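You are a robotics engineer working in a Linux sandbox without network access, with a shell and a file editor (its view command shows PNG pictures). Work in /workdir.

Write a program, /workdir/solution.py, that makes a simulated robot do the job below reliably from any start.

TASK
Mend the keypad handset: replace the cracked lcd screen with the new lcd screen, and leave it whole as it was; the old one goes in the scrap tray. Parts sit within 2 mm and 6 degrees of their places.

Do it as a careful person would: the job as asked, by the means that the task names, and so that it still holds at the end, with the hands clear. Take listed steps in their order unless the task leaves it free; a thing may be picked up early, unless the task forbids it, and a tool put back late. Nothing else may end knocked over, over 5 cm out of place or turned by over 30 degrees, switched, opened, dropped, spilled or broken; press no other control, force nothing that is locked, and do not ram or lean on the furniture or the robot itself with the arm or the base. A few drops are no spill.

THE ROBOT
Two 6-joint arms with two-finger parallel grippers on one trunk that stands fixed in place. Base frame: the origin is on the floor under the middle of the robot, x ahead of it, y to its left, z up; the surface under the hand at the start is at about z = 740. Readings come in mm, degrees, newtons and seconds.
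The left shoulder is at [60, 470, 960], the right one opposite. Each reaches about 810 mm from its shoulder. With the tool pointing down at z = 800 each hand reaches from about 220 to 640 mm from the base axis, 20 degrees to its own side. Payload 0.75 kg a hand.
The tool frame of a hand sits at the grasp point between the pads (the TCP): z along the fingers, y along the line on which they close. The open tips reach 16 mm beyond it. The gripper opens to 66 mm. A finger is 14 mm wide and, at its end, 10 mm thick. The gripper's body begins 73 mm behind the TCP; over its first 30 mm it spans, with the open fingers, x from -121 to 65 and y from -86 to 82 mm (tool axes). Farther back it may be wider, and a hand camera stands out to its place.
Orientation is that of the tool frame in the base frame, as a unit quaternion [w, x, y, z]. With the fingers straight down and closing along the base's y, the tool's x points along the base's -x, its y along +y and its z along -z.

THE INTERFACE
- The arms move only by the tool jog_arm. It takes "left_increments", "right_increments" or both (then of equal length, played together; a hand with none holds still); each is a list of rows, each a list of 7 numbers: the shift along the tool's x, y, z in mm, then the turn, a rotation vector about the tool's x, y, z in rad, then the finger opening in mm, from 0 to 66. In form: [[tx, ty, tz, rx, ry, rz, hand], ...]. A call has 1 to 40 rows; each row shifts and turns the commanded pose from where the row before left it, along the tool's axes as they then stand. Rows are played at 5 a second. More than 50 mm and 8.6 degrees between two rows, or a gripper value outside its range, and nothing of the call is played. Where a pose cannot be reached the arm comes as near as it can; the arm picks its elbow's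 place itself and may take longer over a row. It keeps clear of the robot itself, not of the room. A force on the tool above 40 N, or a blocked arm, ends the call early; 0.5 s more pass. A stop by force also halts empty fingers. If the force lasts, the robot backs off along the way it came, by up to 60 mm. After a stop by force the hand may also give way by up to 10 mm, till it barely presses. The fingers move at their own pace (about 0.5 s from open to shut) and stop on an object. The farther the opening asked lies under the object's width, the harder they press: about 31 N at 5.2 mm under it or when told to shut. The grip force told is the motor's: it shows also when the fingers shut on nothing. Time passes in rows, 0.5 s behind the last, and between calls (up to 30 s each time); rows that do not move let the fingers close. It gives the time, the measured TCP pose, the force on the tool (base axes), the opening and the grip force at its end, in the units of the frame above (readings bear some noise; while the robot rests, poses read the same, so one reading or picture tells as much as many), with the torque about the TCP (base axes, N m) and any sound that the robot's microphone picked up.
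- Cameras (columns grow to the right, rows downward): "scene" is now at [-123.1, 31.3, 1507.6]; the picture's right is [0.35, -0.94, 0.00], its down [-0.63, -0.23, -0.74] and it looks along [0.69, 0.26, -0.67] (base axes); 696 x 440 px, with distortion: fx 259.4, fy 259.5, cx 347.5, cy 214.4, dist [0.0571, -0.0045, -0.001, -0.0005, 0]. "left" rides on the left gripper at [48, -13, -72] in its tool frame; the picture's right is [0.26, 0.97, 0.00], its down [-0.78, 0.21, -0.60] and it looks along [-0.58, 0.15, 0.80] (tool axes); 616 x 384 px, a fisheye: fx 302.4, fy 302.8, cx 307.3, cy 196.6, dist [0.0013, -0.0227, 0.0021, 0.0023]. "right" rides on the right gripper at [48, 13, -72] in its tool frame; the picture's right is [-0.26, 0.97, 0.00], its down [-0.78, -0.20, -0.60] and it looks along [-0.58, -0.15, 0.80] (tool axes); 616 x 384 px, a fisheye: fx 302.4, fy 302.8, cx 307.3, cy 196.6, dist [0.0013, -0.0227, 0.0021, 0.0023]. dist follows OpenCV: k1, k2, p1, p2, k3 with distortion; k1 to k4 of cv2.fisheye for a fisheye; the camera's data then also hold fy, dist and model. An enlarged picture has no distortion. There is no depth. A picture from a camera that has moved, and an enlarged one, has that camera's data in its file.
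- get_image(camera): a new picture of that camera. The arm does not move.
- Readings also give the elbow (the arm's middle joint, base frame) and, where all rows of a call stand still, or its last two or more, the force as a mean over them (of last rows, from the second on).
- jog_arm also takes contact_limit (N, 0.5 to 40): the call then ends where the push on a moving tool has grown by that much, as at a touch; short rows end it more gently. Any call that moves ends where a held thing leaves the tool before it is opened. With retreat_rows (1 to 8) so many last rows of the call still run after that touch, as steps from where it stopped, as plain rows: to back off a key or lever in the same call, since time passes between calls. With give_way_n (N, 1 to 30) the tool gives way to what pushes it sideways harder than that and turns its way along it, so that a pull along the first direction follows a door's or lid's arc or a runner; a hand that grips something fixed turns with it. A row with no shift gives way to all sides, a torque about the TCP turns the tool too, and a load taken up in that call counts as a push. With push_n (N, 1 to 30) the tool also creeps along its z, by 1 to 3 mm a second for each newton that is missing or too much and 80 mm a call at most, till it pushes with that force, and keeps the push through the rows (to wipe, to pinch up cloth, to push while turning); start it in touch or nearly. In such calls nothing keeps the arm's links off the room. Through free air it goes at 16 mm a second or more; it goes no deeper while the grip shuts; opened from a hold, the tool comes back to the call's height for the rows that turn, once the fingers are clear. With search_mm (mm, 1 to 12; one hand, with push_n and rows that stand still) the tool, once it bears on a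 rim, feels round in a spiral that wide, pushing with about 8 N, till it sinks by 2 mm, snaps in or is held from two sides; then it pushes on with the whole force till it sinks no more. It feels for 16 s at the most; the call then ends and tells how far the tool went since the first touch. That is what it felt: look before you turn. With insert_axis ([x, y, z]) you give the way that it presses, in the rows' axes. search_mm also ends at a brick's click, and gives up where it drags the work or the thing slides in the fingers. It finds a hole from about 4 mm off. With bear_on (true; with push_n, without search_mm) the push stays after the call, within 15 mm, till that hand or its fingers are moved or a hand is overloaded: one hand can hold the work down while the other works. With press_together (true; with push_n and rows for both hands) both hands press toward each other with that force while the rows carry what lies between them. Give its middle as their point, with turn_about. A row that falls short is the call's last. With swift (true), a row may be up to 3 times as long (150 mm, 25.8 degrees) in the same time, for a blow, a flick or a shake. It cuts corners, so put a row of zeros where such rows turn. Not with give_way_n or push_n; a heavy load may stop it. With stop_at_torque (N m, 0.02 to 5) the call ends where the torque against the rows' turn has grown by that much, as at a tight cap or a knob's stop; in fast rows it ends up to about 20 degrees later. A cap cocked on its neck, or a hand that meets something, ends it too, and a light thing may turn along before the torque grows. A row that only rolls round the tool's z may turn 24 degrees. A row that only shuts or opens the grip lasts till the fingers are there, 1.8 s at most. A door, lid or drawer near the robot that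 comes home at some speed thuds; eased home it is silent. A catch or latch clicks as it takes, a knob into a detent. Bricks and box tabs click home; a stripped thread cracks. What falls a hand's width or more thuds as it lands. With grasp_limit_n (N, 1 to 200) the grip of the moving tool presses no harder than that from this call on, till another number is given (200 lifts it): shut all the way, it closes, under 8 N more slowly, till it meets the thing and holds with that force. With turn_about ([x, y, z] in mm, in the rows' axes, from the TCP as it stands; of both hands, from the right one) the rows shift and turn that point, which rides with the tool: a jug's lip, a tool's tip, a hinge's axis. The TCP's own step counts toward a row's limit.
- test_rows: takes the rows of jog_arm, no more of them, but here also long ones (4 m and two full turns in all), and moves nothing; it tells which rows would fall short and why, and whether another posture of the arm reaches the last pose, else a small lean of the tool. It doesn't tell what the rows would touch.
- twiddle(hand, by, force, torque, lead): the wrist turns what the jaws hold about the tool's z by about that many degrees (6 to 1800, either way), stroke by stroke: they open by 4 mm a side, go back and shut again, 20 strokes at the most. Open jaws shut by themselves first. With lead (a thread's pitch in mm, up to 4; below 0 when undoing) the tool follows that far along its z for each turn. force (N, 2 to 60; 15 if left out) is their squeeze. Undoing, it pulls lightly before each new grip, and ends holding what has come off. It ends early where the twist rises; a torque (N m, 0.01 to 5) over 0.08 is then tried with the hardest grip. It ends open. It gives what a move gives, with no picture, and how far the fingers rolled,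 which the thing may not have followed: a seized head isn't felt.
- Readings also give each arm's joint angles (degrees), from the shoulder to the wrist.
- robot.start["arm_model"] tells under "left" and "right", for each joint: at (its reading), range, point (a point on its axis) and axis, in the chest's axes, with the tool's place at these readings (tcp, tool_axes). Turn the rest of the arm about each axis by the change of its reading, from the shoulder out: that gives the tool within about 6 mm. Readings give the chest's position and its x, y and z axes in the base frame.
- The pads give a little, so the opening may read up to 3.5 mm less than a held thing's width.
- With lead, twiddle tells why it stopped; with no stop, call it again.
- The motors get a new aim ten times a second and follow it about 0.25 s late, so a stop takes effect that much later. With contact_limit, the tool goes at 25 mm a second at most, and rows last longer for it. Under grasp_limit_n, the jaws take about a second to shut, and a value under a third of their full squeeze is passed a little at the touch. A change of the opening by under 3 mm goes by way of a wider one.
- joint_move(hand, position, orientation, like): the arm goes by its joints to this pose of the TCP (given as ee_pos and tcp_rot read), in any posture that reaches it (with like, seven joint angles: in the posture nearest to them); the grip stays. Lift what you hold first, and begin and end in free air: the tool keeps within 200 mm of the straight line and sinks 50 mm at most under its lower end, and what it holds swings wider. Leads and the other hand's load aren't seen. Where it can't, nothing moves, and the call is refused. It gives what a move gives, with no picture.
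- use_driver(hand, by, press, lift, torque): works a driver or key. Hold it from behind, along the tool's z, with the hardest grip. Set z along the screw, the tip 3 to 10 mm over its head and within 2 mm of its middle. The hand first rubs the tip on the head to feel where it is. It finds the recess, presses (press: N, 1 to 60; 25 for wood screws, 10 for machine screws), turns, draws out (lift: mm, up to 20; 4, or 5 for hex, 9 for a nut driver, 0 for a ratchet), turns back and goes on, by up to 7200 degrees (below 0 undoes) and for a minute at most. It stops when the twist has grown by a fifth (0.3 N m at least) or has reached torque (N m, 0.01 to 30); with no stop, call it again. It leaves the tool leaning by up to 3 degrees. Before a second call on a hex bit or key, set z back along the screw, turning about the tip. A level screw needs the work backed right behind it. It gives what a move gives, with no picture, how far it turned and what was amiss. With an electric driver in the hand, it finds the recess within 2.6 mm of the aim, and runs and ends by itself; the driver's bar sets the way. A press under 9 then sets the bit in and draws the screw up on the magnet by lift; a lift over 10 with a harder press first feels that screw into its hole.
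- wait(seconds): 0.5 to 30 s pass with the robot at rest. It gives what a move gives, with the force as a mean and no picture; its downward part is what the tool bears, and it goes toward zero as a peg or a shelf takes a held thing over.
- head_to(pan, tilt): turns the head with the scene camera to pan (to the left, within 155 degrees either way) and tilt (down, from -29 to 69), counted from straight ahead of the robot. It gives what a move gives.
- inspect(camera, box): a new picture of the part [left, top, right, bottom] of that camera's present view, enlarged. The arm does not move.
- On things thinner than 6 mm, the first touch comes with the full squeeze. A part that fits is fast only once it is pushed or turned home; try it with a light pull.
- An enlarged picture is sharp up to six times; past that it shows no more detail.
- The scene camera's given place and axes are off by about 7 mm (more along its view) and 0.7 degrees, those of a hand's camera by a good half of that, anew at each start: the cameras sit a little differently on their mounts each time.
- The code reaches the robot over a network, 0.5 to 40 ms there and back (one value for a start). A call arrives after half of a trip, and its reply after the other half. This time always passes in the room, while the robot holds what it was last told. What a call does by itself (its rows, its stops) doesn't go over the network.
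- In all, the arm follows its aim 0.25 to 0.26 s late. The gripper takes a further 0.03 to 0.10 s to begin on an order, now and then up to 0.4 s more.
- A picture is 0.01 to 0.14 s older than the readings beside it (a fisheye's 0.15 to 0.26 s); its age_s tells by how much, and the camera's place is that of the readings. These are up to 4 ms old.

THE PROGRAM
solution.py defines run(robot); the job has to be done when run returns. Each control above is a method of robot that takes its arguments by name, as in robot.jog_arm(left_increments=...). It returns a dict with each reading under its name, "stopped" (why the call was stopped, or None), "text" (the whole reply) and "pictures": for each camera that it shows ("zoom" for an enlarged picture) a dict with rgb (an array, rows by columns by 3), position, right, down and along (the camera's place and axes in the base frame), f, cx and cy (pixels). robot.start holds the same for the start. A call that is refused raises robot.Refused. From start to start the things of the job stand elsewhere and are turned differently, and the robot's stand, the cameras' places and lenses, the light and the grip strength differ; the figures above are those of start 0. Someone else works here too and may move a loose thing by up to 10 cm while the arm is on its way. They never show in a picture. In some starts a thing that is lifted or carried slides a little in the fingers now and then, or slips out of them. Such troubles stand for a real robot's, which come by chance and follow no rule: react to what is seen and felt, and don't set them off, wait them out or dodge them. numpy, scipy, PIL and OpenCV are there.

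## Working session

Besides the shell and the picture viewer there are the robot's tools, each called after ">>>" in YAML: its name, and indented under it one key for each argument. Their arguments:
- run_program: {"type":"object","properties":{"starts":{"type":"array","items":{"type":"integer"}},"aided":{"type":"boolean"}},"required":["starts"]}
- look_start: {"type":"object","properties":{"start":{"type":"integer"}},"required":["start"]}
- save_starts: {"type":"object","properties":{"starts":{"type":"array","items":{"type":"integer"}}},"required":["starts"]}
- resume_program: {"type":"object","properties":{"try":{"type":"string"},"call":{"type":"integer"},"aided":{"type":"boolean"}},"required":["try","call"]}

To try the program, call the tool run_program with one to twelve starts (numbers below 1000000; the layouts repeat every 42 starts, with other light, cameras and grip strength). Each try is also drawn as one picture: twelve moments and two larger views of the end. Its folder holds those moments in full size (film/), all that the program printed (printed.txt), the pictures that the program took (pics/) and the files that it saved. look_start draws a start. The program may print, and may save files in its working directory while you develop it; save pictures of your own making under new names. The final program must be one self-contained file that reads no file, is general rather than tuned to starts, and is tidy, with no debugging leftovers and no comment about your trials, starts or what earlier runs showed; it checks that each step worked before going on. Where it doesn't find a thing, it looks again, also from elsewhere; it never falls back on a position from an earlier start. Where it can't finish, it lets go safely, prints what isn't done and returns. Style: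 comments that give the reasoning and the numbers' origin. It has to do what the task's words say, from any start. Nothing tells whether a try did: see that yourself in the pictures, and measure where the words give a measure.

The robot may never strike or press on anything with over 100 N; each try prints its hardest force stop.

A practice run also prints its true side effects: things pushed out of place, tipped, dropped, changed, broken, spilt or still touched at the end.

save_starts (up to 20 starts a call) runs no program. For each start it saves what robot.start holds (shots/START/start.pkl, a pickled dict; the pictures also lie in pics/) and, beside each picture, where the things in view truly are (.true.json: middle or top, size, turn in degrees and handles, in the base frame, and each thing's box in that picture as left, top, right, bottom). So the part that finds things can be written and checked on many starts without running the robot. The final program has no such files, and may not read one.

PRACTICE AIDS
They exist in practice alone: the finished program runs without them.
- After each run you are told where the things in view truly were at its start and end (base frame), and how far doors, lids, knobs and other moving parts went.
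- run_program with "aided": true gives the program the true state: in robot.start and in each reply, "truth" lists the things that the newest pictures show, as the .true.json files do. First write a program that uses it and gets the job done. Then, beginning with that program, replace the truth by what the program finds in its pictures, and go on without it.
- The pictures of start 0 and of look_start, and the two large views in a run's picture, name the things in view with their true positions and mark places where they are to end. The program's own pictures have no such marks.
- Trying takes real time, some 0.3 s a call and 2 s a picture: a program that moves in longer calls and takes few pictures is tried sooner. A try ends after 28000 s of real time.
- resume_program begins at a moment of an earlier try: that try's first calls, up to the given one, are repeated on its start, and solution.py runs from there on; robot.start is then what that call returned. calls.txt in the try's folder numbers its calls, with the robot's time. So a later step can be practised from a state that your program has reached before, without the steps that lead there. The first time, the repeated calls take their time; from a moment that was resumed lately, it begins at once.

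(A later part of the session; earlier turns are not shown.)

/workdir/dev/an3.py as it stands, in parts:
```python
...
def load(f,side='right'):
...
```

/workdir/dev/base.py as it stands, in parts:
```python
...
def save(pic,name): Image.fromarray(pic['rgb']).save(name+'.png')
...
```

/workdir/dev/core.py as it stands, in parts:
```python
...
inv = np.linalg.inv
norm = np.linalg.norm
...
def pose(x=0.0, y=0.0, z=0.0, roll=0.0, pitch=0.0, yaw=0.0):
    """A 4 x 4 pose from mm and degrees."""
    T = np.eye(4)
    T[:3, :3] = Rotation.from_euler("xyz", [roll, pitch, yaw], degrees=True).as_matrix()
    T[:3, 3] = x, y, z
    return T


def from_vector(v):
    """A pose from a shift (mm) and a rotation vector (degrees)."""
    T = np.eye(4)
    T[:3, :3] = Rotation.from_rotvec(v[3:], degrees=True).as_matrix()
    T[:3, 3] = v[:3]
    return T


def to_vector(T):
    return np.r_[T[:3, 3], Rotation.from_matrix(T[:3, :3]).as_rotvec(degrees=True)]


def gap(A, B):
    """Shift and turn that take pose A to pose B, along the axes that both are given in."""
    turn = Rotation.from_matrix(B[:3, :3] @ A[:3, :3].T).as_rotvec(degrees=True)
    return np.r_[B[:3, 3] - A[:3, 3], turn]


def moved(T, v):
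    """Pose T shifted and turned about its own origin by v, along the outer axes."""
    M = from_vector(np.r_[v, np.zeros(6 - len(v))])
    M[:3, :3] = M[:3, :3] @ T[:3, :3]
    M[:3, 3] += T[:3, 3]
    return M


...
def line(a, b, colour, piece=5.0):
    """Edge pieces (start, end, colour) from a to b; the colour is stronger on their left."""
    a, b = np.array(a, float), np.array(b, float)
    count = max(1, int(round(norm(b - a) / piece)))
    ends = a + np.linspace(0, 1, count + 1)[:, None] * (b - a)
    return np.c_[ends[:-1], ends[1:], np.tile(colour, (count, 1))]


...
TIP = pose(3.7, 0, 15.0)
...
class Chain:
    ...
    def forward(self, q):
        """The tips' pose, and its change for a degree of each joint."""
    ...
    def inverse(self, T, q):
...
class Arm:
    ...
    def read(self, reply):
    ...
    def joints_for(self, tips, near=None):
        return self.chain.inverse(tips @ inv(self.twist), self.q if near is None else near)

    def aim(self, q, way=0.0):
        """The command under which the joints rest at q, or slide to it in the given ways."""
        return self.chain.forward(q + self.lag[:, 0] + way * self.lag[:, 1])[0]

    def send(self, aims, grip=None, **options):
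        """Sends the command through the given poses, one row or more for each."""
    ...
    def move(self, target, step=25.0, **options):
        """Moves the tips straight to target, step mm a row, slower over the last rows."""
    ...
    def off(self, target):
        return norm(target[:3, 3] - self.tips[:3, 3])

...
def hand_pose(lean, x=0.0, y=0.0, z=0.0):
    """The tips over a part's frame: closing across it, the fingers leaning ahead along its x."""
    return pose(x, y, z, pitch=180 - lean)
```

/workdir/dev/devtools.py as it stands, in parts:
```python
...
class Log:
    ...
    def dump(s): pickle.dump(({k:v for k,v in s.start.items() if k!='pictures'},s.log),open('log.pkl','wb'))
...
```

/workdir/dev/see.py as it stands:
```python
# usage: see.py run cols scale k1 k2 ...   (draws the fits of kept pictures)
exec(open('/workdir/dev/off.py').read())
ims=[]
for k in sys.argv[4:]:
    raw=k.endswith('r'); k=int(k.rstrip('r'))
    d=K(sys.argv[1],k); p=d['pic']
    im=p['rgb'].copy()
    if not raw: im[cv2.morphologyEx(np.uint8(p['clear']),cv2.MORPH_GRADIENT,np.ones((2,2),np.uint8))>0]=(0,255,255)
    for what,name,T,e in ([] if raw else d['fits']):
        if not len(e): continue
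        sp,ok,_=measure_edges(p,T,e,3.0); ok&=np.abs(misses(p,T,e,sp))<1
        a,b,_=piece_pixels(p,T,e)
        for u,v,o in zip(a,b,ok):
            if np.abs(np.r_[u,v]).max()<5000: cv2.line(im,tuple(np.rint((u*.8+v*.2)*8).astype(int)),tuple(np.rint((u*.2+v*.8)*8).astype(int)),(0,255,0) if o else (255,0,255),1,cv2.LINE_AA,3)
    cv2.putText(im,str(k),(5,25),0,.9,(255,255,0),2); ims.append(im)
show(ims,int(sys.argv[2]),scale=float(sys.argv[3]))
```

```bash
cd /workdir; ls runs/013_start0/*.jpg | tail -1; python3 dev/see.py 013 3 1 1 >/dev/null 2>&1; sed -i "s#D=glob.glob('/workdir/runs/%s_\*'%run)\[0\]+'/'#D=glob.glob('/workdir/runs/%s'%(run.replace(':','_start') if ':' in run else run+'_*'))[0]+'/'#" dev/off.py; sed -i '/^D=glob/d' dev/see.py; python3 dev/see.py 013:0 3 1 33r 34r 35r
```

```text
runs/013_start0/k035.jpg
```

View /tmp/m.png

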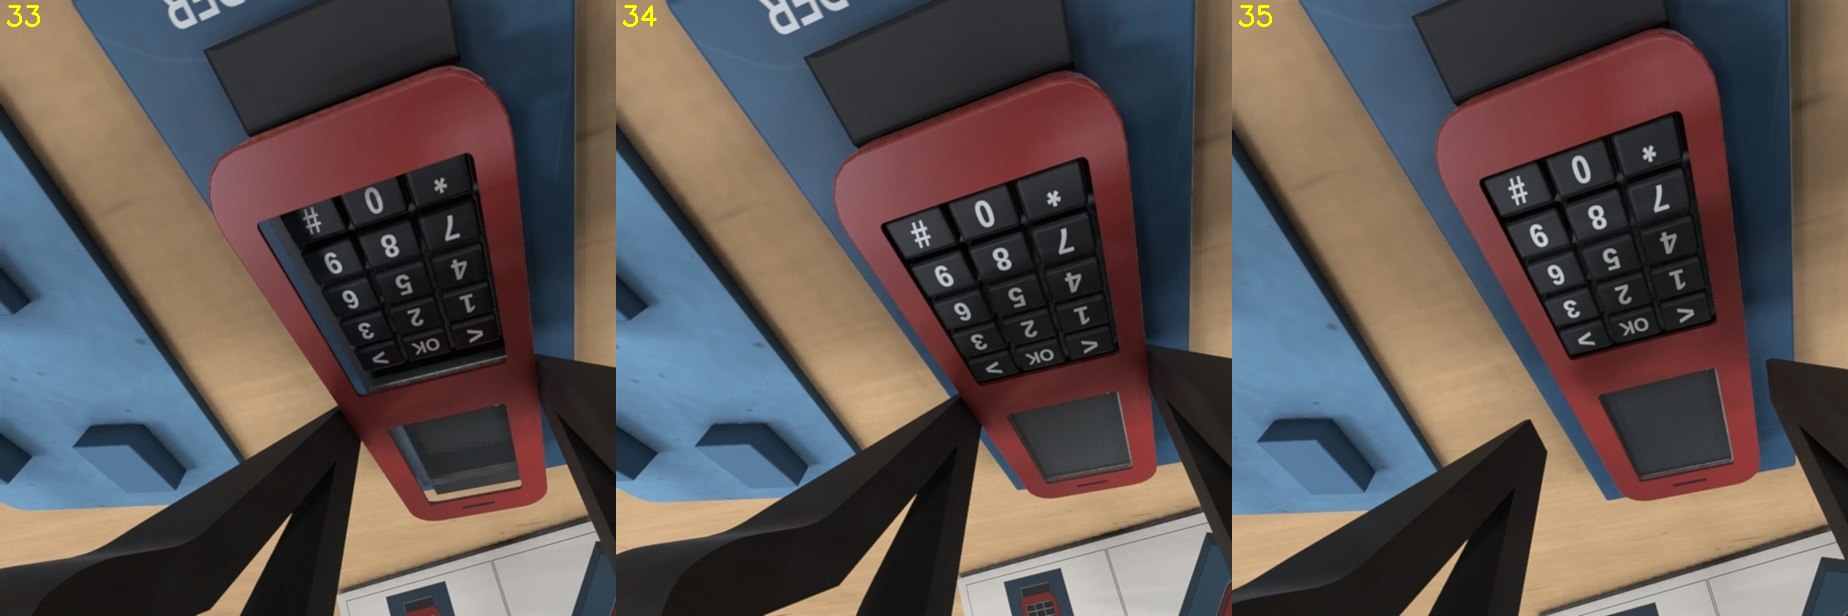

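```bash
cd /workdir; cat > dev/an5.py <<'E'
import pickle,sys,glob,numpy as np,cv2
from PIL import Image
R=[]
for d in sorted(glob.glob('runs/013_*')):
    for j in pickle.load(open(d+'/joints.pkl','rb')):
        if j['free'] and j['side']=='right':
            last=j['path'][-1]-(j['path'][-2] if len(j['path'])>1 else j['q0'])
            way=np.clip(last/.04,-1,1)
            cmd=j['path'][-1]+j['lag'][:,0]+way*j['lag'][:,1]
            R.append(np.r_[j['q'],cmd-j['q']-way*[.38,.8,.5,.3,.2,.35],len(j['path']),way])
R=np.array(R)
im=np.full((900,1200,3),255,np.uint8)
for k,jn in enumerate((1,2,4)):
    y0=150+300*k; cv2.line(im,(0,y0),(1200,y0),(0,0,0))
    for a in range(20,130,10): cv2.putText(im,str(a),((a-20)*11,y0+140),0,.4,(0,0,0))
    for v in(-1,1): cv2.line(im,(0,y0+v*80),(1200,y0+v*80),(200,200,200))
    for r in R: cv2.circle(im,(int((r[2]-20)*11),int(y0-80*r[6+jn])),3,(255,0,0) if r[13+2]>0 else (0,0,255),-1 if r[12]>1 else 1)
Image.fromarray(im).save('/tmp/m.png')
s,l=pickle.load(open('runs/013_start0/log.pkl','rb'))
print([x for x in l[170][2]['text'].split('\n') if 'heard' in x], l[170][2].keys())
print(s['arm_model']['right']['range'])
E
python3 dev/an5.py
```

```text
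['heard: snap'] dict_keys(['stopped', 'text', 'time', 'left_ee_pos', 'left_tcp_rot', 'left_force', 'left_moment', 'left_opening', 'left_gripper_force', 'left_joint angles', 'left_elbow', 'right_ee_pos', 'right_tcp_rot', 'right_force', 'right_moment', 'right_opening', 'right_gripper_force', 'right_joint angles', 'right_elbow', "right joints allow a turn about the tool's z of", 'chest position', 'chest axes', 'head pan, tilt', 'heard', 'truth'])
[[-175.0, 175.0], [-104.0, 70.0], [0.0, 0.0], [2.0, 178.0], [-175.0, 175.0], [-105.0, 126.0], [-175.0, 175.0]]
```

View /tmp/m.png

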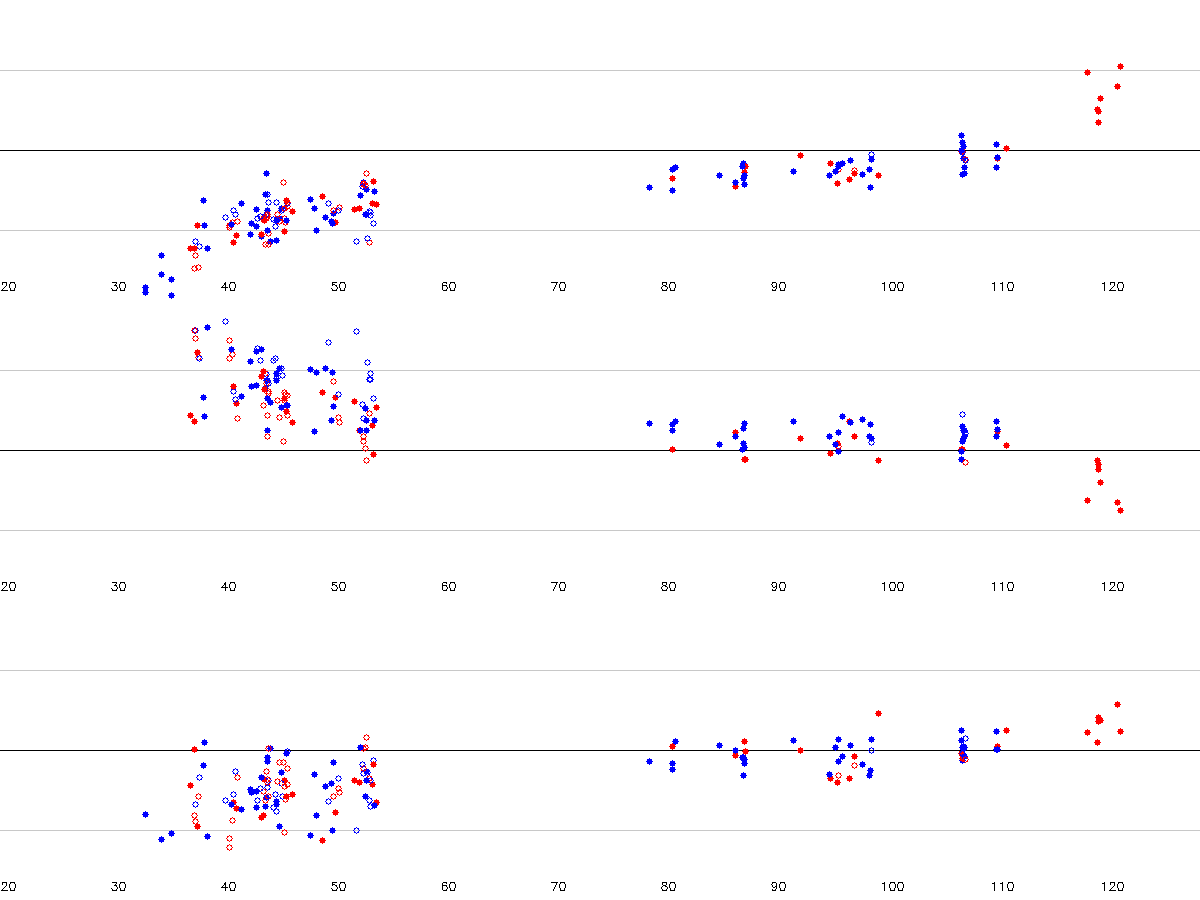

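```bash
cd /workdir; cat > dev/an6.py <<'E'
exec(open('/workdir/dev/off.py').read())
def load(run,side='right'):
    s,l=pickle.load(open('/workdir/runs/'+run+'/log.pkl','rb'))
    class R: pass
    r=R(); r.start=dict(s); r.start['pictures']={side:dict(right=[1,0,0],down=[0,1,0],along=[0,0,1],position=[0,0,0])}
    a=Arm(r,side); tool=a.reading@inv(TIP); D=[]; t0=tool.copy()
    for i,(n,kw,d) in enumerate(l):
        if n=='jog_arm' and side+'_increments' in kw:
            for row in kw[side+'_increments']: tool=tool@from_vector(np.r_[row[:3],np.degrees(row[3:6])])
            if d['stopped']: break
            a.read(d); T,J=a.chain.forward(a.q)
            F=np.array(d[side+'_force']); M=np.array(d[side+'_moment'])+np.cross(((T@inv(TIP))[:3,3]-T[:3,3])/1000,F)
            tau=np.degrees(J[:3].T@F)/1000+J[3:].T@M
            D.append((i+1,tool@TIP,a.q.copy(),tau))
    return a,D,t0
if __name__=='__main__':
  for run in ('013_start0','012_start2'):
    a,D,t0=load(run); print(to_vector(t0))
    def res(v,full=False):
        E=t0@from_vector(v[:6])@inv(t0)
        dq=np.array([a.chain.inverse(E@c,q)-q for _,c,q,_ in D]); tau=np.array([d[3] for d in D])
        Q=np.array([d[2] for d in D]); out=[];ks=[]
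        for j in range(6):
            A=np.c_[tau[:,j],np.ones(len(D))]; k=np.linalg.lstsq(A,dq[:,j],rcond=None)[0]; out.append(dq[:,j]-A@k); ks.append(k)
        return (np.array(out),np.array(ks)) if full else np.ravel(out)
    print('before',res(np.zeros(6),1)[0].std(1))
    v=least_squares(res,np.zeros(6),diff_step=None,x_scale=1,loss='soft_l1',f_scale=.1,max_nfev=6).x
    r,k=res(v,1); print('E',v,'\nstart cmd',to_vector(t0@from_vector(v)),'\nresid',r.std(1),'\ndeg/Nm',k[:,0],'offs',k[:,1]); print(np.corrcoef(r)[[1,2,4]])
E
python3 dev/an6.py
```

```text
[332.39 -117.80 1025.80 0.39 -179.22 1.62]
before [0.09 0.44 0.38 0.20 0.30 0.18]
E [-6.01 -4.33 -9.26 -1.02 -0.83 0.93] 
start cmd [338.55 -121.93 1035.06 1.06 179.93 -0.03] 
resid [0.07 0.38 0.25 0.14 0.20 0.16] 
deg/Nm [-0.03 -0.10 -0.03 -0.19 -0.09 -0.58] offs [-0.96 -1.11 -0.59 -0.17 0.06 -0.03]
[[0.02 1.00 -0.13 -0.01 0.23 0.27]
 [-0.16 -0.13 1.00 0.08 -0.72 -0.21]
 [0.15 0.23 -0.72 -0.01 1.00 0.21]]
[398.00 -267.19 1001.90 0.21 -178.95 0.99]
before [0.11 1.35 0.78 0.26 0.90 0.25]
E [1.06 -0.65 -3.69 -0.11 0.36 -0.11] 
start cmd [397.01 -267.80 1005.62 0.38 -178.59 0.82] 
resid [0.11 1.31 0.54 0.24 0.87 0.23] 
deg/Nm [-0.07 -0.29 -0.05 -0.51 0.05 0.41] offs [0.16 0.53 -0.01 0.80 -0.62 -0.29]
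[[0.36 1.00 -0.75 -0.35 -0.85 0.38]
 [-0.13 -0.75 1.00 0.26 0.41 -0.24]
 [-0.47 -0.85 0.41 0.16 1.00 -0.48]]
```

```bash
cd /workdir; cat > dev/an7.py <<'E'
exec(open('/workdir/dev/an6.py').read().split("if __name__")[0])
for run in sys.argv[1:]:
    a,D,t0=load(run); R=[]
    for j in pickle.load(open('/workdir/runs/'+run+'/joints.pkl','rb'))[:-1]:
        if j['free'] and j['side']=='right':
            last=j['path'][-1]-(j['path'][-2] if len(j['path'])>1 else j['q0'])
            way=np.clip(last/.04,-1,1)
            R.append((a.chain.forward(j['path'][-1]+j['lag'][:,0]+way*j['lag'][:,1])[0],j['q'],way,(np.abs(way)==1)&((j['q']-j['q0'])*way>0.03),len(j['path'])))
    Q=np.array([r[1] for r in R]);W=np.array([r[2] for r in R]);OK=np.array([r[3] for r in R]);N=np.array([r[4] for r in R])
    def res(v,full=False):
        E=t0@from_vector(v[:6])@inv(t0)
        dq=np.array([a.chain.inverse(E@c,q)-q for c,q,*_ in R]); out=[];ks=[]
        for j in range(6):
            A=np.c_[W[:,j],np.ones(len(R))]; k=np.linalg.lstsq(A[OK[:,j]],dq[OK[:,j],j],rcond=None)[0]; out.append(dq[:,j]-A@k); ks.append(k)
        out=np.array(out).T
        return (np.where(OK,out,np.nan),np.array(ks)) if full else np.r_[out[OK],v[:3]*.01,v[3:]*.05]
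    print(run,'start',to_vector(t0),'before',np.nanstd(res(np.zeros(6),1)[0],0))
    v=least_squares(res,np.zeros(6),loss='soft_l1',f_scale=.15,max_nfev=6).x
    r,k=res(v,1); print('start cmd',to_vector(t0@from_vector(v)),'resid',np.nanstd(r,0),'\nband',k[:,0],'offs',k[:,1])
    for name,m in (('elbow<60',Q[:,2]<60),('elbow>60',Q[:,2]>=60),('<60 nudge',(Q[:,2]<60)&(N==1)),('<60 move',(Q[:,2]<60)&(N>1))):
        x=r[m][:,[1,2,4]]; x=x[np.isfinite(x).all(1)]
        print(name,m.sum(),np.nanmean(r[m],0),np.nanstd(r[m],0),np.corrcoef(x.T)[[0,0,1],[1,2,2]] if len(x)>3 else '')
E
python3 dev/an7.py 013_start0 013_start1 013_start16 2>/dev/null
```

```text
013_start0 start [332.39 -117.80 1025.80 0.39 -179.22 1.62] before [0.08 0.39 0.38 0.18 0.29 0.16]
start cmd [332.89 -117.25 1034.46 -0.41 179.97 -0.25] resid [0.06 0.30 0.29 0.14 0.20 0.15] 
band [0.30 0.73 0.36 0.17 0.21 0.23] offs [-0.02 -1.08 -0.62 -0.23 0.15 -0.03]
elbow<60 50 [-0.00 -0.13 -0.06 0.00 -0.00 -0.02] [0.06 0.24 0.30 0.11 0.25 0.12] [-0.33 -0.01 -0.69]
elbow>60 32 [0.00 0.14 0.13 -0.00 0.01 0.02] [0.06 0.30 0.20 0.16 0.11 0.16] [-0.51 -0.12 -0.36]
<60 nudge 27 [0.00 -0.13 0.04 0.08 0.01 0.01] [0.03 0.27 0.30 0.08 0.21 0.11] [-0.85 0.21 -0.59]
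<60 move 23 [-0.01 -0.13 -0.18 -0.03 -0.02 -0.03] [0.08 0.23 0.25 0.10 0.28 0.12] [-0.11 -0.09 -0.79]
013_start1 start [365.17 -202.09 1036.30 0.46 -179.04 1.23] before [0.05 0.35 0.46 0.20 0.33 0.22]
start cmd [365.28 -201.92 1047.12 -0.47 179.67 0.05] resid [0.06 0.24 0.30 0.11 0.18 0.17] 
band [0.30 0.67 0.43 0.23 0.30 0.40] offs [-0.04 -1.53 -0.65 -0.23 0.05 0.07]
elbow<60 22 [-0.00 -0.06 -0.03 -0.03 -0.03 -0.07] [0.06 0.17 0.34 0.10 0.18 0.13] [-0.33 -0.09 -0.42]
elbow>60 7 [0.00 0.11 0.08 0.06 0.08 0.10] [0.01 0.30 0.06 0.11 0.15 0.18] [0.64 0.40 -0.25]
<60 nudge 12 [-0.01 0.02 -0.01 -0.08 0.00 0.05] [0.06 0.18 0.38 0.09 0.14 0.00] 
<60 move 10 [0.02 -0.09 -0.05 0.02 -0.05 -0.09] [0.07 0.16 0.26 0.08 0.20 0.13] [-0.13 -0.47 -0.66]
013_start16 start [283.34 -53.80 1054.89 0.63 -179.33 1.71] before [0.09 0.49 0.54 0.17 0.40 0.31]
start cmd [284.43 -53.63 1064.54 -1.10 179.79 -0.15] resid [0.10 0.33 0.24 0.14 0.19 0.19] 
band [0.31 0.77 0.39 0.30 0.14 0.35] offs [-0.14 -1.02 -0.81 -0.47 0.04 -0.29]
elbow<60 22 [0.04 -0.12 -0.07 0.05 -0.03 0.01] [0.07 0.27 0.23 0.14 0.22 0.20] [-0.59 0.21 -0.54]
elbow>60 8 [-0.07 0.25 0.20 -0.05 0.06 -0.02] [0.10 0.29 0.09 0.13 0.09 0.18] [-0.71 -0.25 -0.01]
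<60 nudge 12 [0.02 -0.21 -0.11 0.17 -0.04 -0.01] [0.06 0.26 0.11 0.00 0.09 0.19] [-0.57 0.51 -0.81]
<60 move 10 [0.07 -0.04 -0.02 0.03 -0.03 0.03] [0.08 0.25 0.32 0.14 0.29 0.20] [-0.95 0.09 -0.40]
```

```bash
cd /workdir; tail -n 45 dev/e4.py; cut -c1-140 runs/009_start2/printed.txt | head -70
```

```text
def run(robot):
    robot=Log(robot)
    np.set_printoptions(formatter={'float':lambda x:'%5.2f'%x})
    R=Arm(robot,'right')
    t=hand_pose(4,380,-50,830)
    R.move(t); R.read(robot.wait(seconds=30)); R.read(robot.wait(seconds=30))
    qc=R.chain.inverse(R.command,R.q); q0=R.q.copy(); t0=R.tips
    F=lambda d:R.chain.forward(qc+d)[0]
    e=np.eye(6); out={}
    def series(name,ds,n,**o):
        a=[]
        for d0,d1 in zip(ds[:-1],ds[1:]):
            R.play([F(d0+(d1-d0)*k/n) for k in range(1,n+1)],**o); a.append(np.r_[R.q-q0,gap(t0,R.tips)[:3]])
        a=np.array(a); out[name]=a
        print(name); print(a[:,1:5].T)
    up=[e[1]*.2*k for k in range(13)]
    series('j2 n=10',up,10)
    series('j2back n=20',up[::-1],20)
    series('j2 n=3',up,3)
    series('j2back n=1 contact',up[::-1],1,contact_limit=30)
    series('j2 n=40',up,40)
    pickle.dump(out,open('out.pkl','wb')); robot.dump()
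j2 n=10
[[ 0.00  0.11  0.60  0.94  1.12  1.62  1.91  2.36  2.46  2.97  3.42  3.46]
 [-0.00 -0.09 -0.48 -0.58 -0.74 -0.97 -1.24 -1.72 -1.77 -1.97 -2.39 -2.44]
 [ 0.01  0.01 -0.05 -0.05 -0.05 -0.06 -0.07 -0.08 -0.08 -0.17 -0.16 -0.18]
 [-0.10  0.30  0.40  0.40  0.35  0.53  0.87  1.16  1.10  1.19  1.50  1.23]]
j2back n=20
[[ 3.54  3.55  3.54  3.48  3.37  2.98  2.70  2.46  1.95  1.52  1.17  0.86]
 [-2.51 -2.51 -2.46 -2.07 -1.99 -1.27 -1.16 -0.98 -0.56 -0.20 -0.00  0.31]
 [-0.45 -0.44 -0.46 -0.57 -0.68 -0.77 -0.85 -0.88 -0.89 -0.91 -0.98 -0.98]
 [ 1.27  1.27  1.11  0.58  0.81  0.42  0.13  0.28 -0.10 -0.52 -0.49 -0.91]]
j2 n=3
[[ 0.88  0.83  0.81  0.80  0.76  0.80  0.75  0.95  1.06  1.12  1.61  1.61]
 [ 0.41  0.54  0.57  0.57  0.63  0.60  0.62  0.60  0.54  0.57  0.52  0.57]
 [-1.00 -0.97 -0.98 -0.98 -1.01 -1.02 -1.05 -0.88 -0.88 -0.89 -1.06 -1.07]
 [-1.02 -1.28 -1.22 -1.22 -0.62 -0.81 -1.17 -0.91 -0.90 -1.16 -0.69 -1.07]]
j2back n=1 contact
[[ 1.62  1.64  1.63  1.63  1.65  1.64  1.66  1.62  1.60  1.54  0.87  0.74]
 [ 0.57  0.50  0.50  0.50  0.44  0.44  0.43  0.45  0.45  0.43  0.47  0.53]
 [-1.06 -1.07 -1.07 -1.07 -0.98 -0.96 -0.96 -0.98 -0.97 -0.98 -0.97 -0.97]
 [-0.96 -0.62 -0.79 -0.61 -0.97 -0.88 -0.60 -0.95 -0.75 -0.60 -1.27 -1.19]]
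j2 n=40
[[ 0.55  0.40  0.29  0.13  0.08  0.02 -0.04 -0.11 -0.14 -0.17 -0.17 -0.19]
 [ 0.64  0.64  0.64  0.68  0.69  0.68  0.69  0.71  0.72  0.72  0.71  0.71]
 [-0.99 -0.96 -0.99 -0.98 -0.97 -0.98 -0.98 -0.98 -0.98 -0.98 -0.97 -0.97]
 [-1.18 -1.16 -1.10 -1.11 -1.14 -1.12 -1.14 -1.10 -1.11 -1.10 -1.12 -1.10]]
```

```bash
cd /workdir; cat > dev/e5.py <<'E'

import pickle
def run(robot):
    R=Arm(robot,'right')
    t=hand_pose(0,440,-50,860); tool=t@inv(TIP)
    tool[:3,3]=np.round(tool[:3,3])
    r=robot.joint_move(hand='right',position=tool[:3,3].tolist(),orientation=[0,0,1,0],like=list(robot.start['right_joint angles']))
    print(r['text'][-420:]); R.read(r); R.read(robot.wait(seconds=20)); out={'tool':tool}
    def series(name,row,n):
        a=[]
        for k in range(n):
            R.read(robot.jog_arm(right_increments=[row+[66]])); a.append(np.r_[R.q,to_vector(R.reading@inv(TIP))])
        out[name]=np.array(a)
    series('pitch-',[0,0,0,0,-.001,0],50)
    series('pitch+',[0,0,0,0,.001,0],50)
    series('yaw',[0,0,0,0,0,.001],50)
    series('x',[.1,0,0,0,0,0],50)
    pickle.dump(out,open('out.pkl','wb'))
E
cat dev/core.py dev/e5.py > solution.py
```

```text
(no output)
```

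>>> run_program:
  starts: [2]
  aided: true

```text
start 2: the program ran to its end; ended at 171 s after 202 calls; force stops 0; side effects: none; picture: runs/014_start2/film.png
truly, at the start (base frame, mm): new lcd screen middle [298.0, -186.0, 755.0], turned -107.0 degrees; keypad phone middle [365.0, -50.0, 767.0], turned -90.0 degrees; keypad middle [337.0, -50.0, 774.0], turned -90.0 degrees; screen bezel middle [389.0, -50.0, 773.0], turned -90.0 degrees; phone front middle [365.0, -50.0, 772.0], turned -90.0 degrees; cracked lcd screen middle [389.0, -50.0, 772.0], turned -90.0 degrees; scrap top [403.0, 137.0, 744.0], turned -127.0 degrees; spare screen board middle [332.0, -225.0, 750.0], turned -107.0 degrees; scrap tray middle [403.0, 137.0, 751.0], turned -127.0 degrees; phone holder middle [365.0, -50.0, 753.0], turned -90.0 degrees; keypad phone leaflet middle [700.0, -173.0, 873.0], turned -73.0 degrees; pressure plate middle [465.0, -533.0, 757.0], turned -90.0 degrees; replacement screen middle [305.0, -533.0, 754.0], turned -90.0 degrees; phone board middle [385.0, -625.0, 746.0], turned -90.0 degrees; foam pad middle [465.0, -625.0, 755.0], turned -90.0 degrees; purple phone middle [305.0, -625.0, 757.0], turned -90.0 degrees
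truly, at the end (base frame, mm): new lcd screen middle [298.0, -186.0, 755.0], turned -107.0 degrees; keypad phone middle [365.0, -50.0, 767.0], turned -90.0 degrees; keypad middle [337.0, -50.0, 774.0], turned -90.0 degrees; screen bezel middle [389.0, -50.0, 773.0], turned -90.0 degrees; phone front middle [365.0, -50.0, 772.0], turned -90.0 degrees; cracked lcd screen middle [389.0, -50.0, 772.0], turned -90.0 degrees; scrap top [403.0, 137.0, 744.0], turned -127.0 degrees; phone holder middle [365.0, -50.0, 753.0], turned -90.0 degrees; scrap tray middle [403.0, 137.0, 751.0], turned -127.0 degrees; spare screen board middle [332.0, -225.0, 750.0], turned -107.0 degrees; keypad phone leaflet middle [700.0, -173.0, 873.0], turned -73.0 degrees
]
right_ee_pos: [441.1, -54.7, 864.8]
right_tcp_rot: [-0.01, -0.003, 1.0, -0.011]
right_force: [-10.6, -11.7, -1.8]
right_moment: [0.04, -0.07, 0.11]
right_opening: 66.0
right_gripper_force: 0.1
right_joint angles: [47.4, 51.4, 0.0, 45.6, 0.1, 84.7, 47.1]
right_elbow: [245.5, -269.7, 1103.9]
chest position: [0.0, -0.2, 960.3]
chest axes: [[1.0, 0.0, 0.0], [0.0, 1.0, 0.0], [0.0, 0.0, 1.0]]
head pan, tilt: [20.0, 52.8]
```

```bash
cd /workdir; cat > dev/an8.py <<'E'
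import pickle,sys,glob,numpy as np,cv2
from PIL import Image
o=pickle.load(open(sorted(glob.glob('runs/*/out.pkl'))[-1],'rb')); o.pop('tool')
A=np.vstack(list(o.values())); print(A[0],list(o))
im=np.full((800,1400,3),255,np.uint8); sx=1400/len(A)
cols=[(0,0,0),(255,0,0),(0,160,0),(200,160,0),(0,0,255),(200,0,200)]
rng=np.abs(A[:,:6]-A[0,:6]).max(); sy=390/rng; print('deg per 100px',100/sy)
for j in range(6):
    p=np.c_[np.arange(len(A))*sx,400-sy*(A[:,j]-A[0,j])].astype(np.int32)
    cv2.polylines(im,[p],False,cols[j]); [cv2.circle(im,tuple(map(int,u)),2,cols[j],-1) for u in p]
Image.fromarray(im).save('/tmp/m.png')
E
python3 dev/an8.py
```

```text
[ 4.75029462e+01  5.17998398e+01  4.49354912e+01  1.00567312e-01
  8.47328200e+01  4.72048285e+01  4.41782578e+02 -5.31224066e+01
  8.64204720e+02  3.74462239e-01 -1.78976291e+02  1.56778777e+00] ['pitch-', 'pitch+', 'yaw', 'x']
deg per 100px 1.0565503775755394
```

View /tmp/m.png

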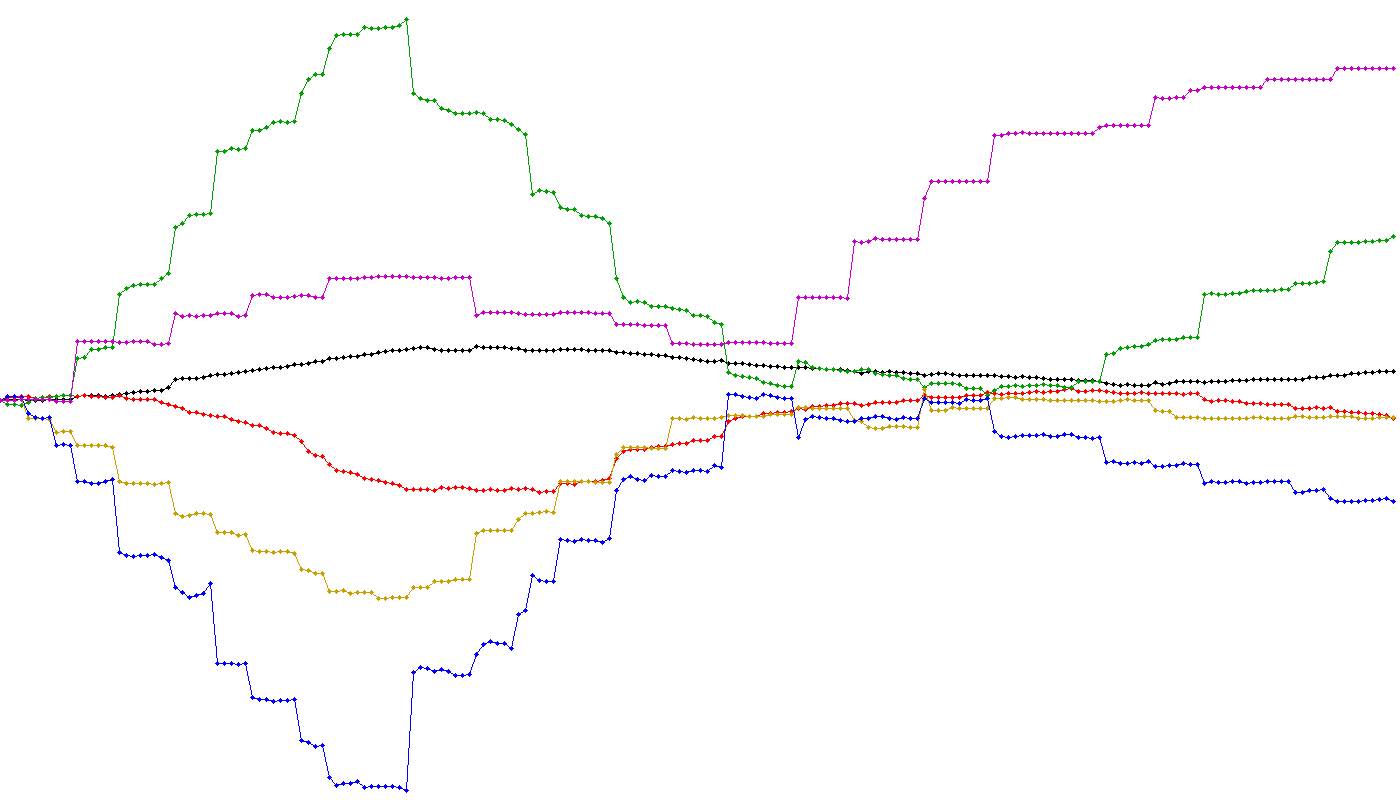

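```bash
cd /workdir; python3 - <<'E'
s=open('dev/e5.py').read()
s=s.replace("R.read(robot.jog_arm(right_increments=[row+[66]])); a.append(np.r_[R.q,to_vector(R.reading@inv(TIP))])",
"""d=robot.jog_arm(right_increments=[row+[66]]+[[0]*6+[66]]*4); R.read(d); T,J=R.chain.forward(R.q)
            F=np.array(d['right_force']); M=np.array(d['right_moment'])+np.cross(((T@inv(TIP))[:3,3]-T[:3,3])/1000,F)
            a.append(np.r_[R.q,np.degrees(J[:3].T@F)/1000+J[3:].T@M,F])""")
s=s.replace("print(r['text'][-420:]); ","")
open('dev/e5.py','w').write(s)
s=open('dev/an8.py').read()
s=s.replace("(800,1400,3)","(1100,1400,3)").replace("sy=390/rng","sy=240/rng").replace("400-sy*","250-sy*")
s=s.replace("Image.fromarray","""for j in range(6):
    t=A[:,6+j]; print(j,t.min(),t.max()); p=np.c_[np.arange(len(A))*sx,540+100*j-45*(t-t.mean())/np.abs(t-t.mean()).max()].astype(np.int32); cv2.polylines(im,[p],False,cols[j])
Image.fromarray""")
open('dev/an8.py','w').write(s)
E
cat dev/core.py dev/e5.py > solution.py
```

```text
(no output)
```

>>> run_program:
  starts: [2]
  aided: true

```text
start 2: the program ran to its end; ended at 331 s after 202 calls; force stops 0; side effects: none; picture: runs/015_start2/film.png
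truly, at the start (base frame, mm): new lcd screen middle [298.0, -186.0, 755.0], turned -107.0 degrees; keypad phone middle [365.0, -50.0, 767.0], turned -90.0 degrees; keypad middle [337.0, -50.0, 774.0], turned -90.0 degrees; screen bezel middle [389.0, -50.0, 773.0], turned -90.0 degrees; phone front middle [365.0, -50.0, 772.0], turned -90.0 degrees; cracked lcd screen middle [389.0, -50.0, 772.0], turned -90.0 degrees; scrap top [403.0, 137.0, 744.0], turned -127.0 degrees; spare screen board middle [332.0, -225.0, 750.0], turned -107.0 degrees; scrap tray middle [403.0, 137.0, 751.0], turned -127.0 degrees; phone holder middle [365.0, -50.0, 753.0], turned -90.0 degrees; keypad phone leaflet middle [700.0, -173.0, 873.0], turned -73.0 degrees; pressure plate middle [465.0, -533.0, 757.0], turned -90.0 degrees; replacement screen middle [305.0, -533.0, 754.0], turned -90.0 degrees; phone board middle [385.0, -625.0, 746.0], turned -90.0 degrees; foam pad middle [465.0, -625.0, 755.0], turned -90.0 degrees; purple phone middle [305.0, -625.0, 757.0], turned -90.0 degrees
truly, at the end (base frame, mm): new lcd screen middle [298.0, -186.0, 755.0], turned -107.0 degrees; keypad phone middle [365.0, -50.0, 767.0], turned -90.0 degrees; keypad middle [337.0, -50.0, 774.0], turned -90.0 degrees; screen bezel middle [389.0, -50.0, 773.0], turned -90.0 degrees; phone front middle [365.0, -50.0, 772.0], turned -90.0 degrees; cracked lcd screen middle [389.0, -50.0, 772.0], turned -90.0 degrees; scrap top [403.0, 137.0, 744.0], turned -127.0 degrees; phone holder middle [365.0, -50.0, 753.0], turned -90.0 degrees; scrap tray middle [403.0, 137.0, 751.0], turned -127.0 degrees; spare screen board middle [332.0, -225.0, 750.0], turned -107.0 degrees; keypad phone leaflet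 middle [700.0, -173.0, 873.0], turned -73.0 degrees
```

```bash
cd /workdir; python3 dev/an8.py
```

```text
[ 4.74894243e+01  5.17868004e+01  4.49421602e+01  7.52353452e-02
  8.47589728e+01  4.72021011e+01  2.52576686e-01  5.32097275e-01
  1.47053956e+00  4.90972663e-02  1.27006211e+00 -4.88193764e-02
 -4.70000000e+00 -4.60000000e+00  1.00000000e-01] ['pitch-', 'pitch+', 'yaw', 'x']
deg per 100px 1.8287364451583226
0 -0.759443416987489 0.9931395650620715
1 -1.6556749530384718 2.346618872522745
2 -3.8951255640273024 4.179604449821966
3 -0.3013213661589068 0.31628711220588446
4 -3.5821045706353236 3.3607796390738103
5 -0.12109128646528786 0.1136457407247369
```

View /tmp/m.png

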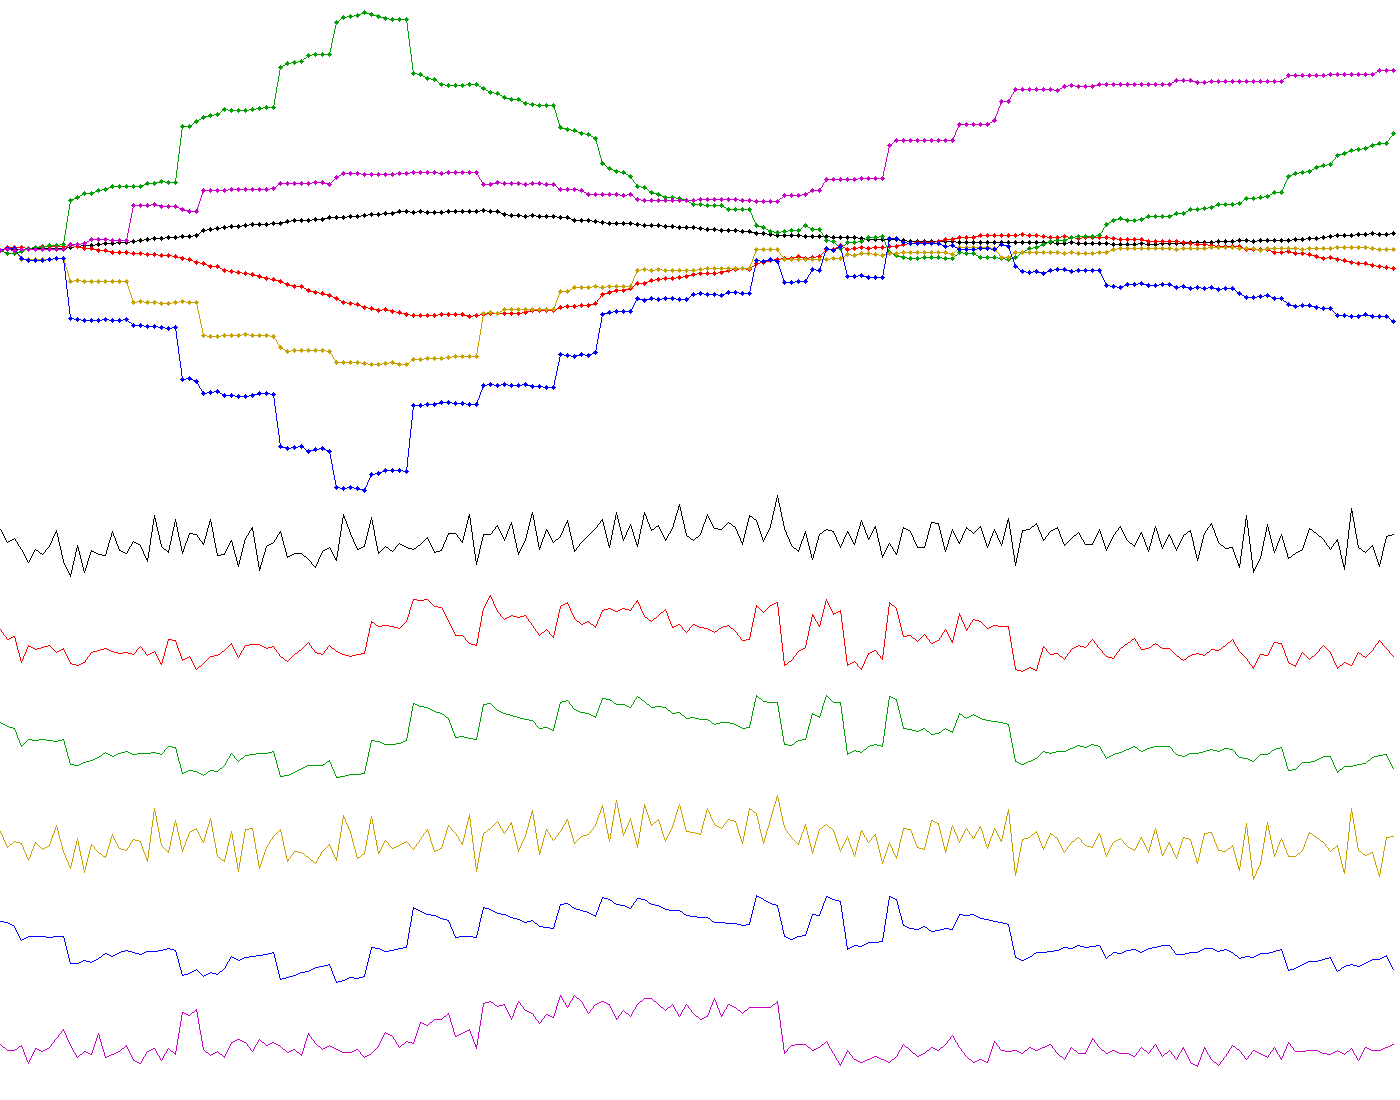

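```bash
cd /workdir; cat > dev/e5.py <<'E'

import pickle
def run(robot):
    R=Arm(robot,'right')
    t=hand_pose(0,440,-50,860); tool=t@inv(TIP)
    tool[:3,3]=np.round(tool[:3,3])
    r=robot.joint_move(hand='right',position=tool[:3,3].tolist(),orientation=[0,0,1,0],like=list(robot.start['right_joint angles']))
    R.read(r); R.read(robot.wait(seconds=20)); out={'tool':tool}
    def rec(d):
        R.read(d); T,J=R.chain.forward(R.q)
        F=np.array(d['right_force']); M=np.array(d['right_moment'])+np.cross(((T@inv(TIP))[:3,3]-T[:3,3])/1000,F)
        return np.r_[R.q,np.degrees(J[:3].T@F)/1000+J[3:].T@M,F,d['time']]
    def series(name,rows,n,**o):
        out[name]=np.array([rec(robot.jog_arm(right_increments=[r+[66] for r in rows],**o)) for k in range(n)])
    series('yawalt',[[0,0,0,0,0,.05],[0,0,0,0,0,-.05]],20)
    series('zalt',[[0,0,5,0,0,0],[0,0,-5,0,0,0]],20)
    series('tiny',[[0,0,.1,0,0,0],[0,0,-.1,0,0,0]],20)
    a=[]
    for k in range(40):
        T=tool@pose(pitch=-.057*min(k,30)); q=R.chain.inverse(T@TIP,R.q); x,y,z,w=Rotation.from_matrix(T[:3,:3]).as_quat()
        a.append(rec(robot.joint_move(hand='right',position=T[:3,3].tolist(),orientation=[w,x,y,z],like=np.insert(q,2,0).tolist())))
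    out['jm']=np.array(a); print(np.diff(out['jm'][:,-1])[:5])
    series('giveway',[[0,0,0,0,.001,0]],30,give_way_n=30)
    series('about',[[0,0,0,0,-.001,0]],30,turn_about=[0,0,0],swift=True)
    pickle.dump(out,open('out.pkl','wb'))
E
cat dev/core.py dev/e5.py > solution.py
```

```text
(no output)
```

>>> run_program:
  starts: [2]
  aided: true

```text
start 2: the program ran to its end; ended at 154 s after 162 calls; force stops 0; side effects: none; picture: runs/016_start2/film.png
truly, at the start (base frame, mm): new lcd screen middle [298.0, -186.0, 755.0], turned -107.0 degrees; keypad phone middle [365.0, -50.0, 767.0], turned -90.0 degrees; keypad middle [337.0, -50.0, 774.0], turned -90.0 degrees; screen bezel middle [389.0, -50.0, 773.0], turned -90.0 degrees; phone front middle [365.0, -50.0, 772.0], turned -90.0 degrees; cracked lcd screen middle [389.0, -50.0, 772.0], turned -90.0 degrees; scrap top [403.0, 137.0, 744.0], turned -127.0 degrees; spare screen board middle [332.0, -225.0, 750.0], turned -107.0 degrees; scrap tray middle [403.0, 137.0, 751.0], turned -127.0 degrees; phone holder middle [365.0, -50.0, 753.0], turned -90.0 degrees; keypad phone leaflet middle [700.0, -173.0, 873.0], turned -73.0 degrees; pressure plate middle [465.0, -533.0, 757.0], turned -90.0 degrees; replacement screen middle [305.0, -533.0, 754.0], turned -90.0 degrees; phone board middle [385.0, -625.0, 746.0], turned -90.0 degrees; foam pad middle [465.0, -625.0, 755.0], turned -90.0 degrees; purple phone middle [305.0, -625.0, 757.0], turned -90.0 degrees
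truly, at the end (base frame, mm): new lcd screen middle [298.0, -186.0, 755.0], turned -107.0 degrees; keypad phone middle [365.0, -50.0, 767.0], turned -90.0 degrees; keypad middle [337.0, -50.0, 774.0], turned -90.0 degrees; screen bezel middle [389.0, -50.0, 773.0], turned -90.0 degrees; phone front middle [365.0, -50.0, 772.0], turned -90.0 degrees; cracked lcd screen middle [389.0, -50.0, 772.0], turned -90.0 degrees; scrap top [403.0, 137.0, 744.0], turned -127.0 degrees; phone holder middle [365.0, -50.0, 753.0], turned -90.0 degrees; scrap tray middle [403.0, 137.0, 751.0], turned -127.0 degrees; spare screen board middle [332.0, -225.0, 750.0], turned -107.0 degrees; keypad phone leaflet middle [700.0, -173.0, 873.0], turned -73.0 degrees
[0.8 0.7 0.8 0.7 0.8]
```

```bash
cd /workdir; python3 dev/an8.py | head -5 | tail -1
```

```text
deg per 100px 0.9834318385587082
```

View /tmp/m.png

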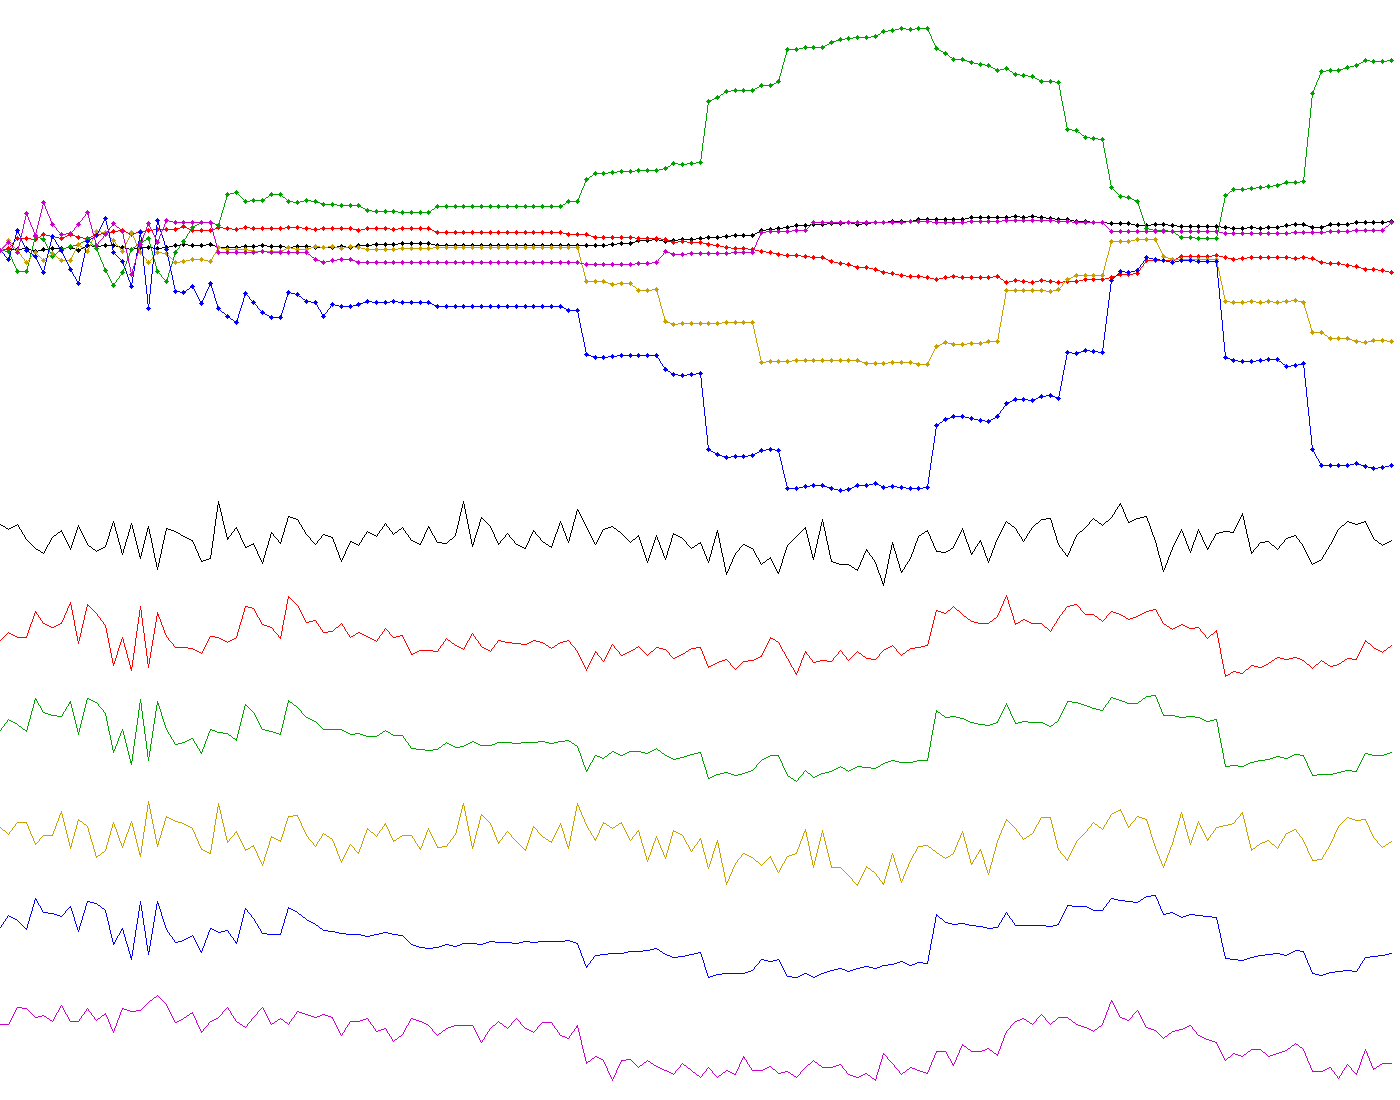

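```bash
cd /workdir; cat > dev/e5.py <<'E'

import pickle
np.set_printoptions(linewidth=200,formatter={'float':lambda x:'%.2f'%x})
def run(robot):
    R=Arm(robot,'right'); out=[]
    for x,y in ((450,-50),(380,-60)):
        t=hand_pose(4,x,y,820); R.move(t); R.move(t)
        rad=t[:2,3]-R.chain.shoulder[:2]; rad=np.r_[rad/norm(rad),0]; tan=np.cross([0,0,1],rad)
        base=R.aim(R.joints_for(t))
        out.append('elbow %.0f'%R.q[2])
        for name,dz,p,r,n in (('plain',6,0,0,3),('p-3 n2',6,-3,2,2),('p+3 n2',6,3,2,2),('p-2 n1',4,-2,2,1),('p-3 n5',6,-3,2,5),('p-5 n3',6,-5,4,3)):
            a=[]
            for k in range(12):
                v=np.r_[0,0,dz,p*tan+r*rad]
                R.send([moved(base,v*1.6+[0,0,10,0,0,0])]*3+[moved(base,v*1.3)]+[moved(base,v*(1-i/n)) for i in range(n+1)]+[base])
                e=gap(t,R.tips); a.append([e[:3]@rad,e[:3]@tan,e[2],e[3:]@rad,e[3:]@tan,e[5]])
            a=np.array(a)[1:]; out.append('%s mean %s sd %s'%(name,a.mean(0),a.std(0)))
    print('\n'.join(out))
E
cat dev/core.py dev/e5.py > solution.py
```

```text
(no output)
```

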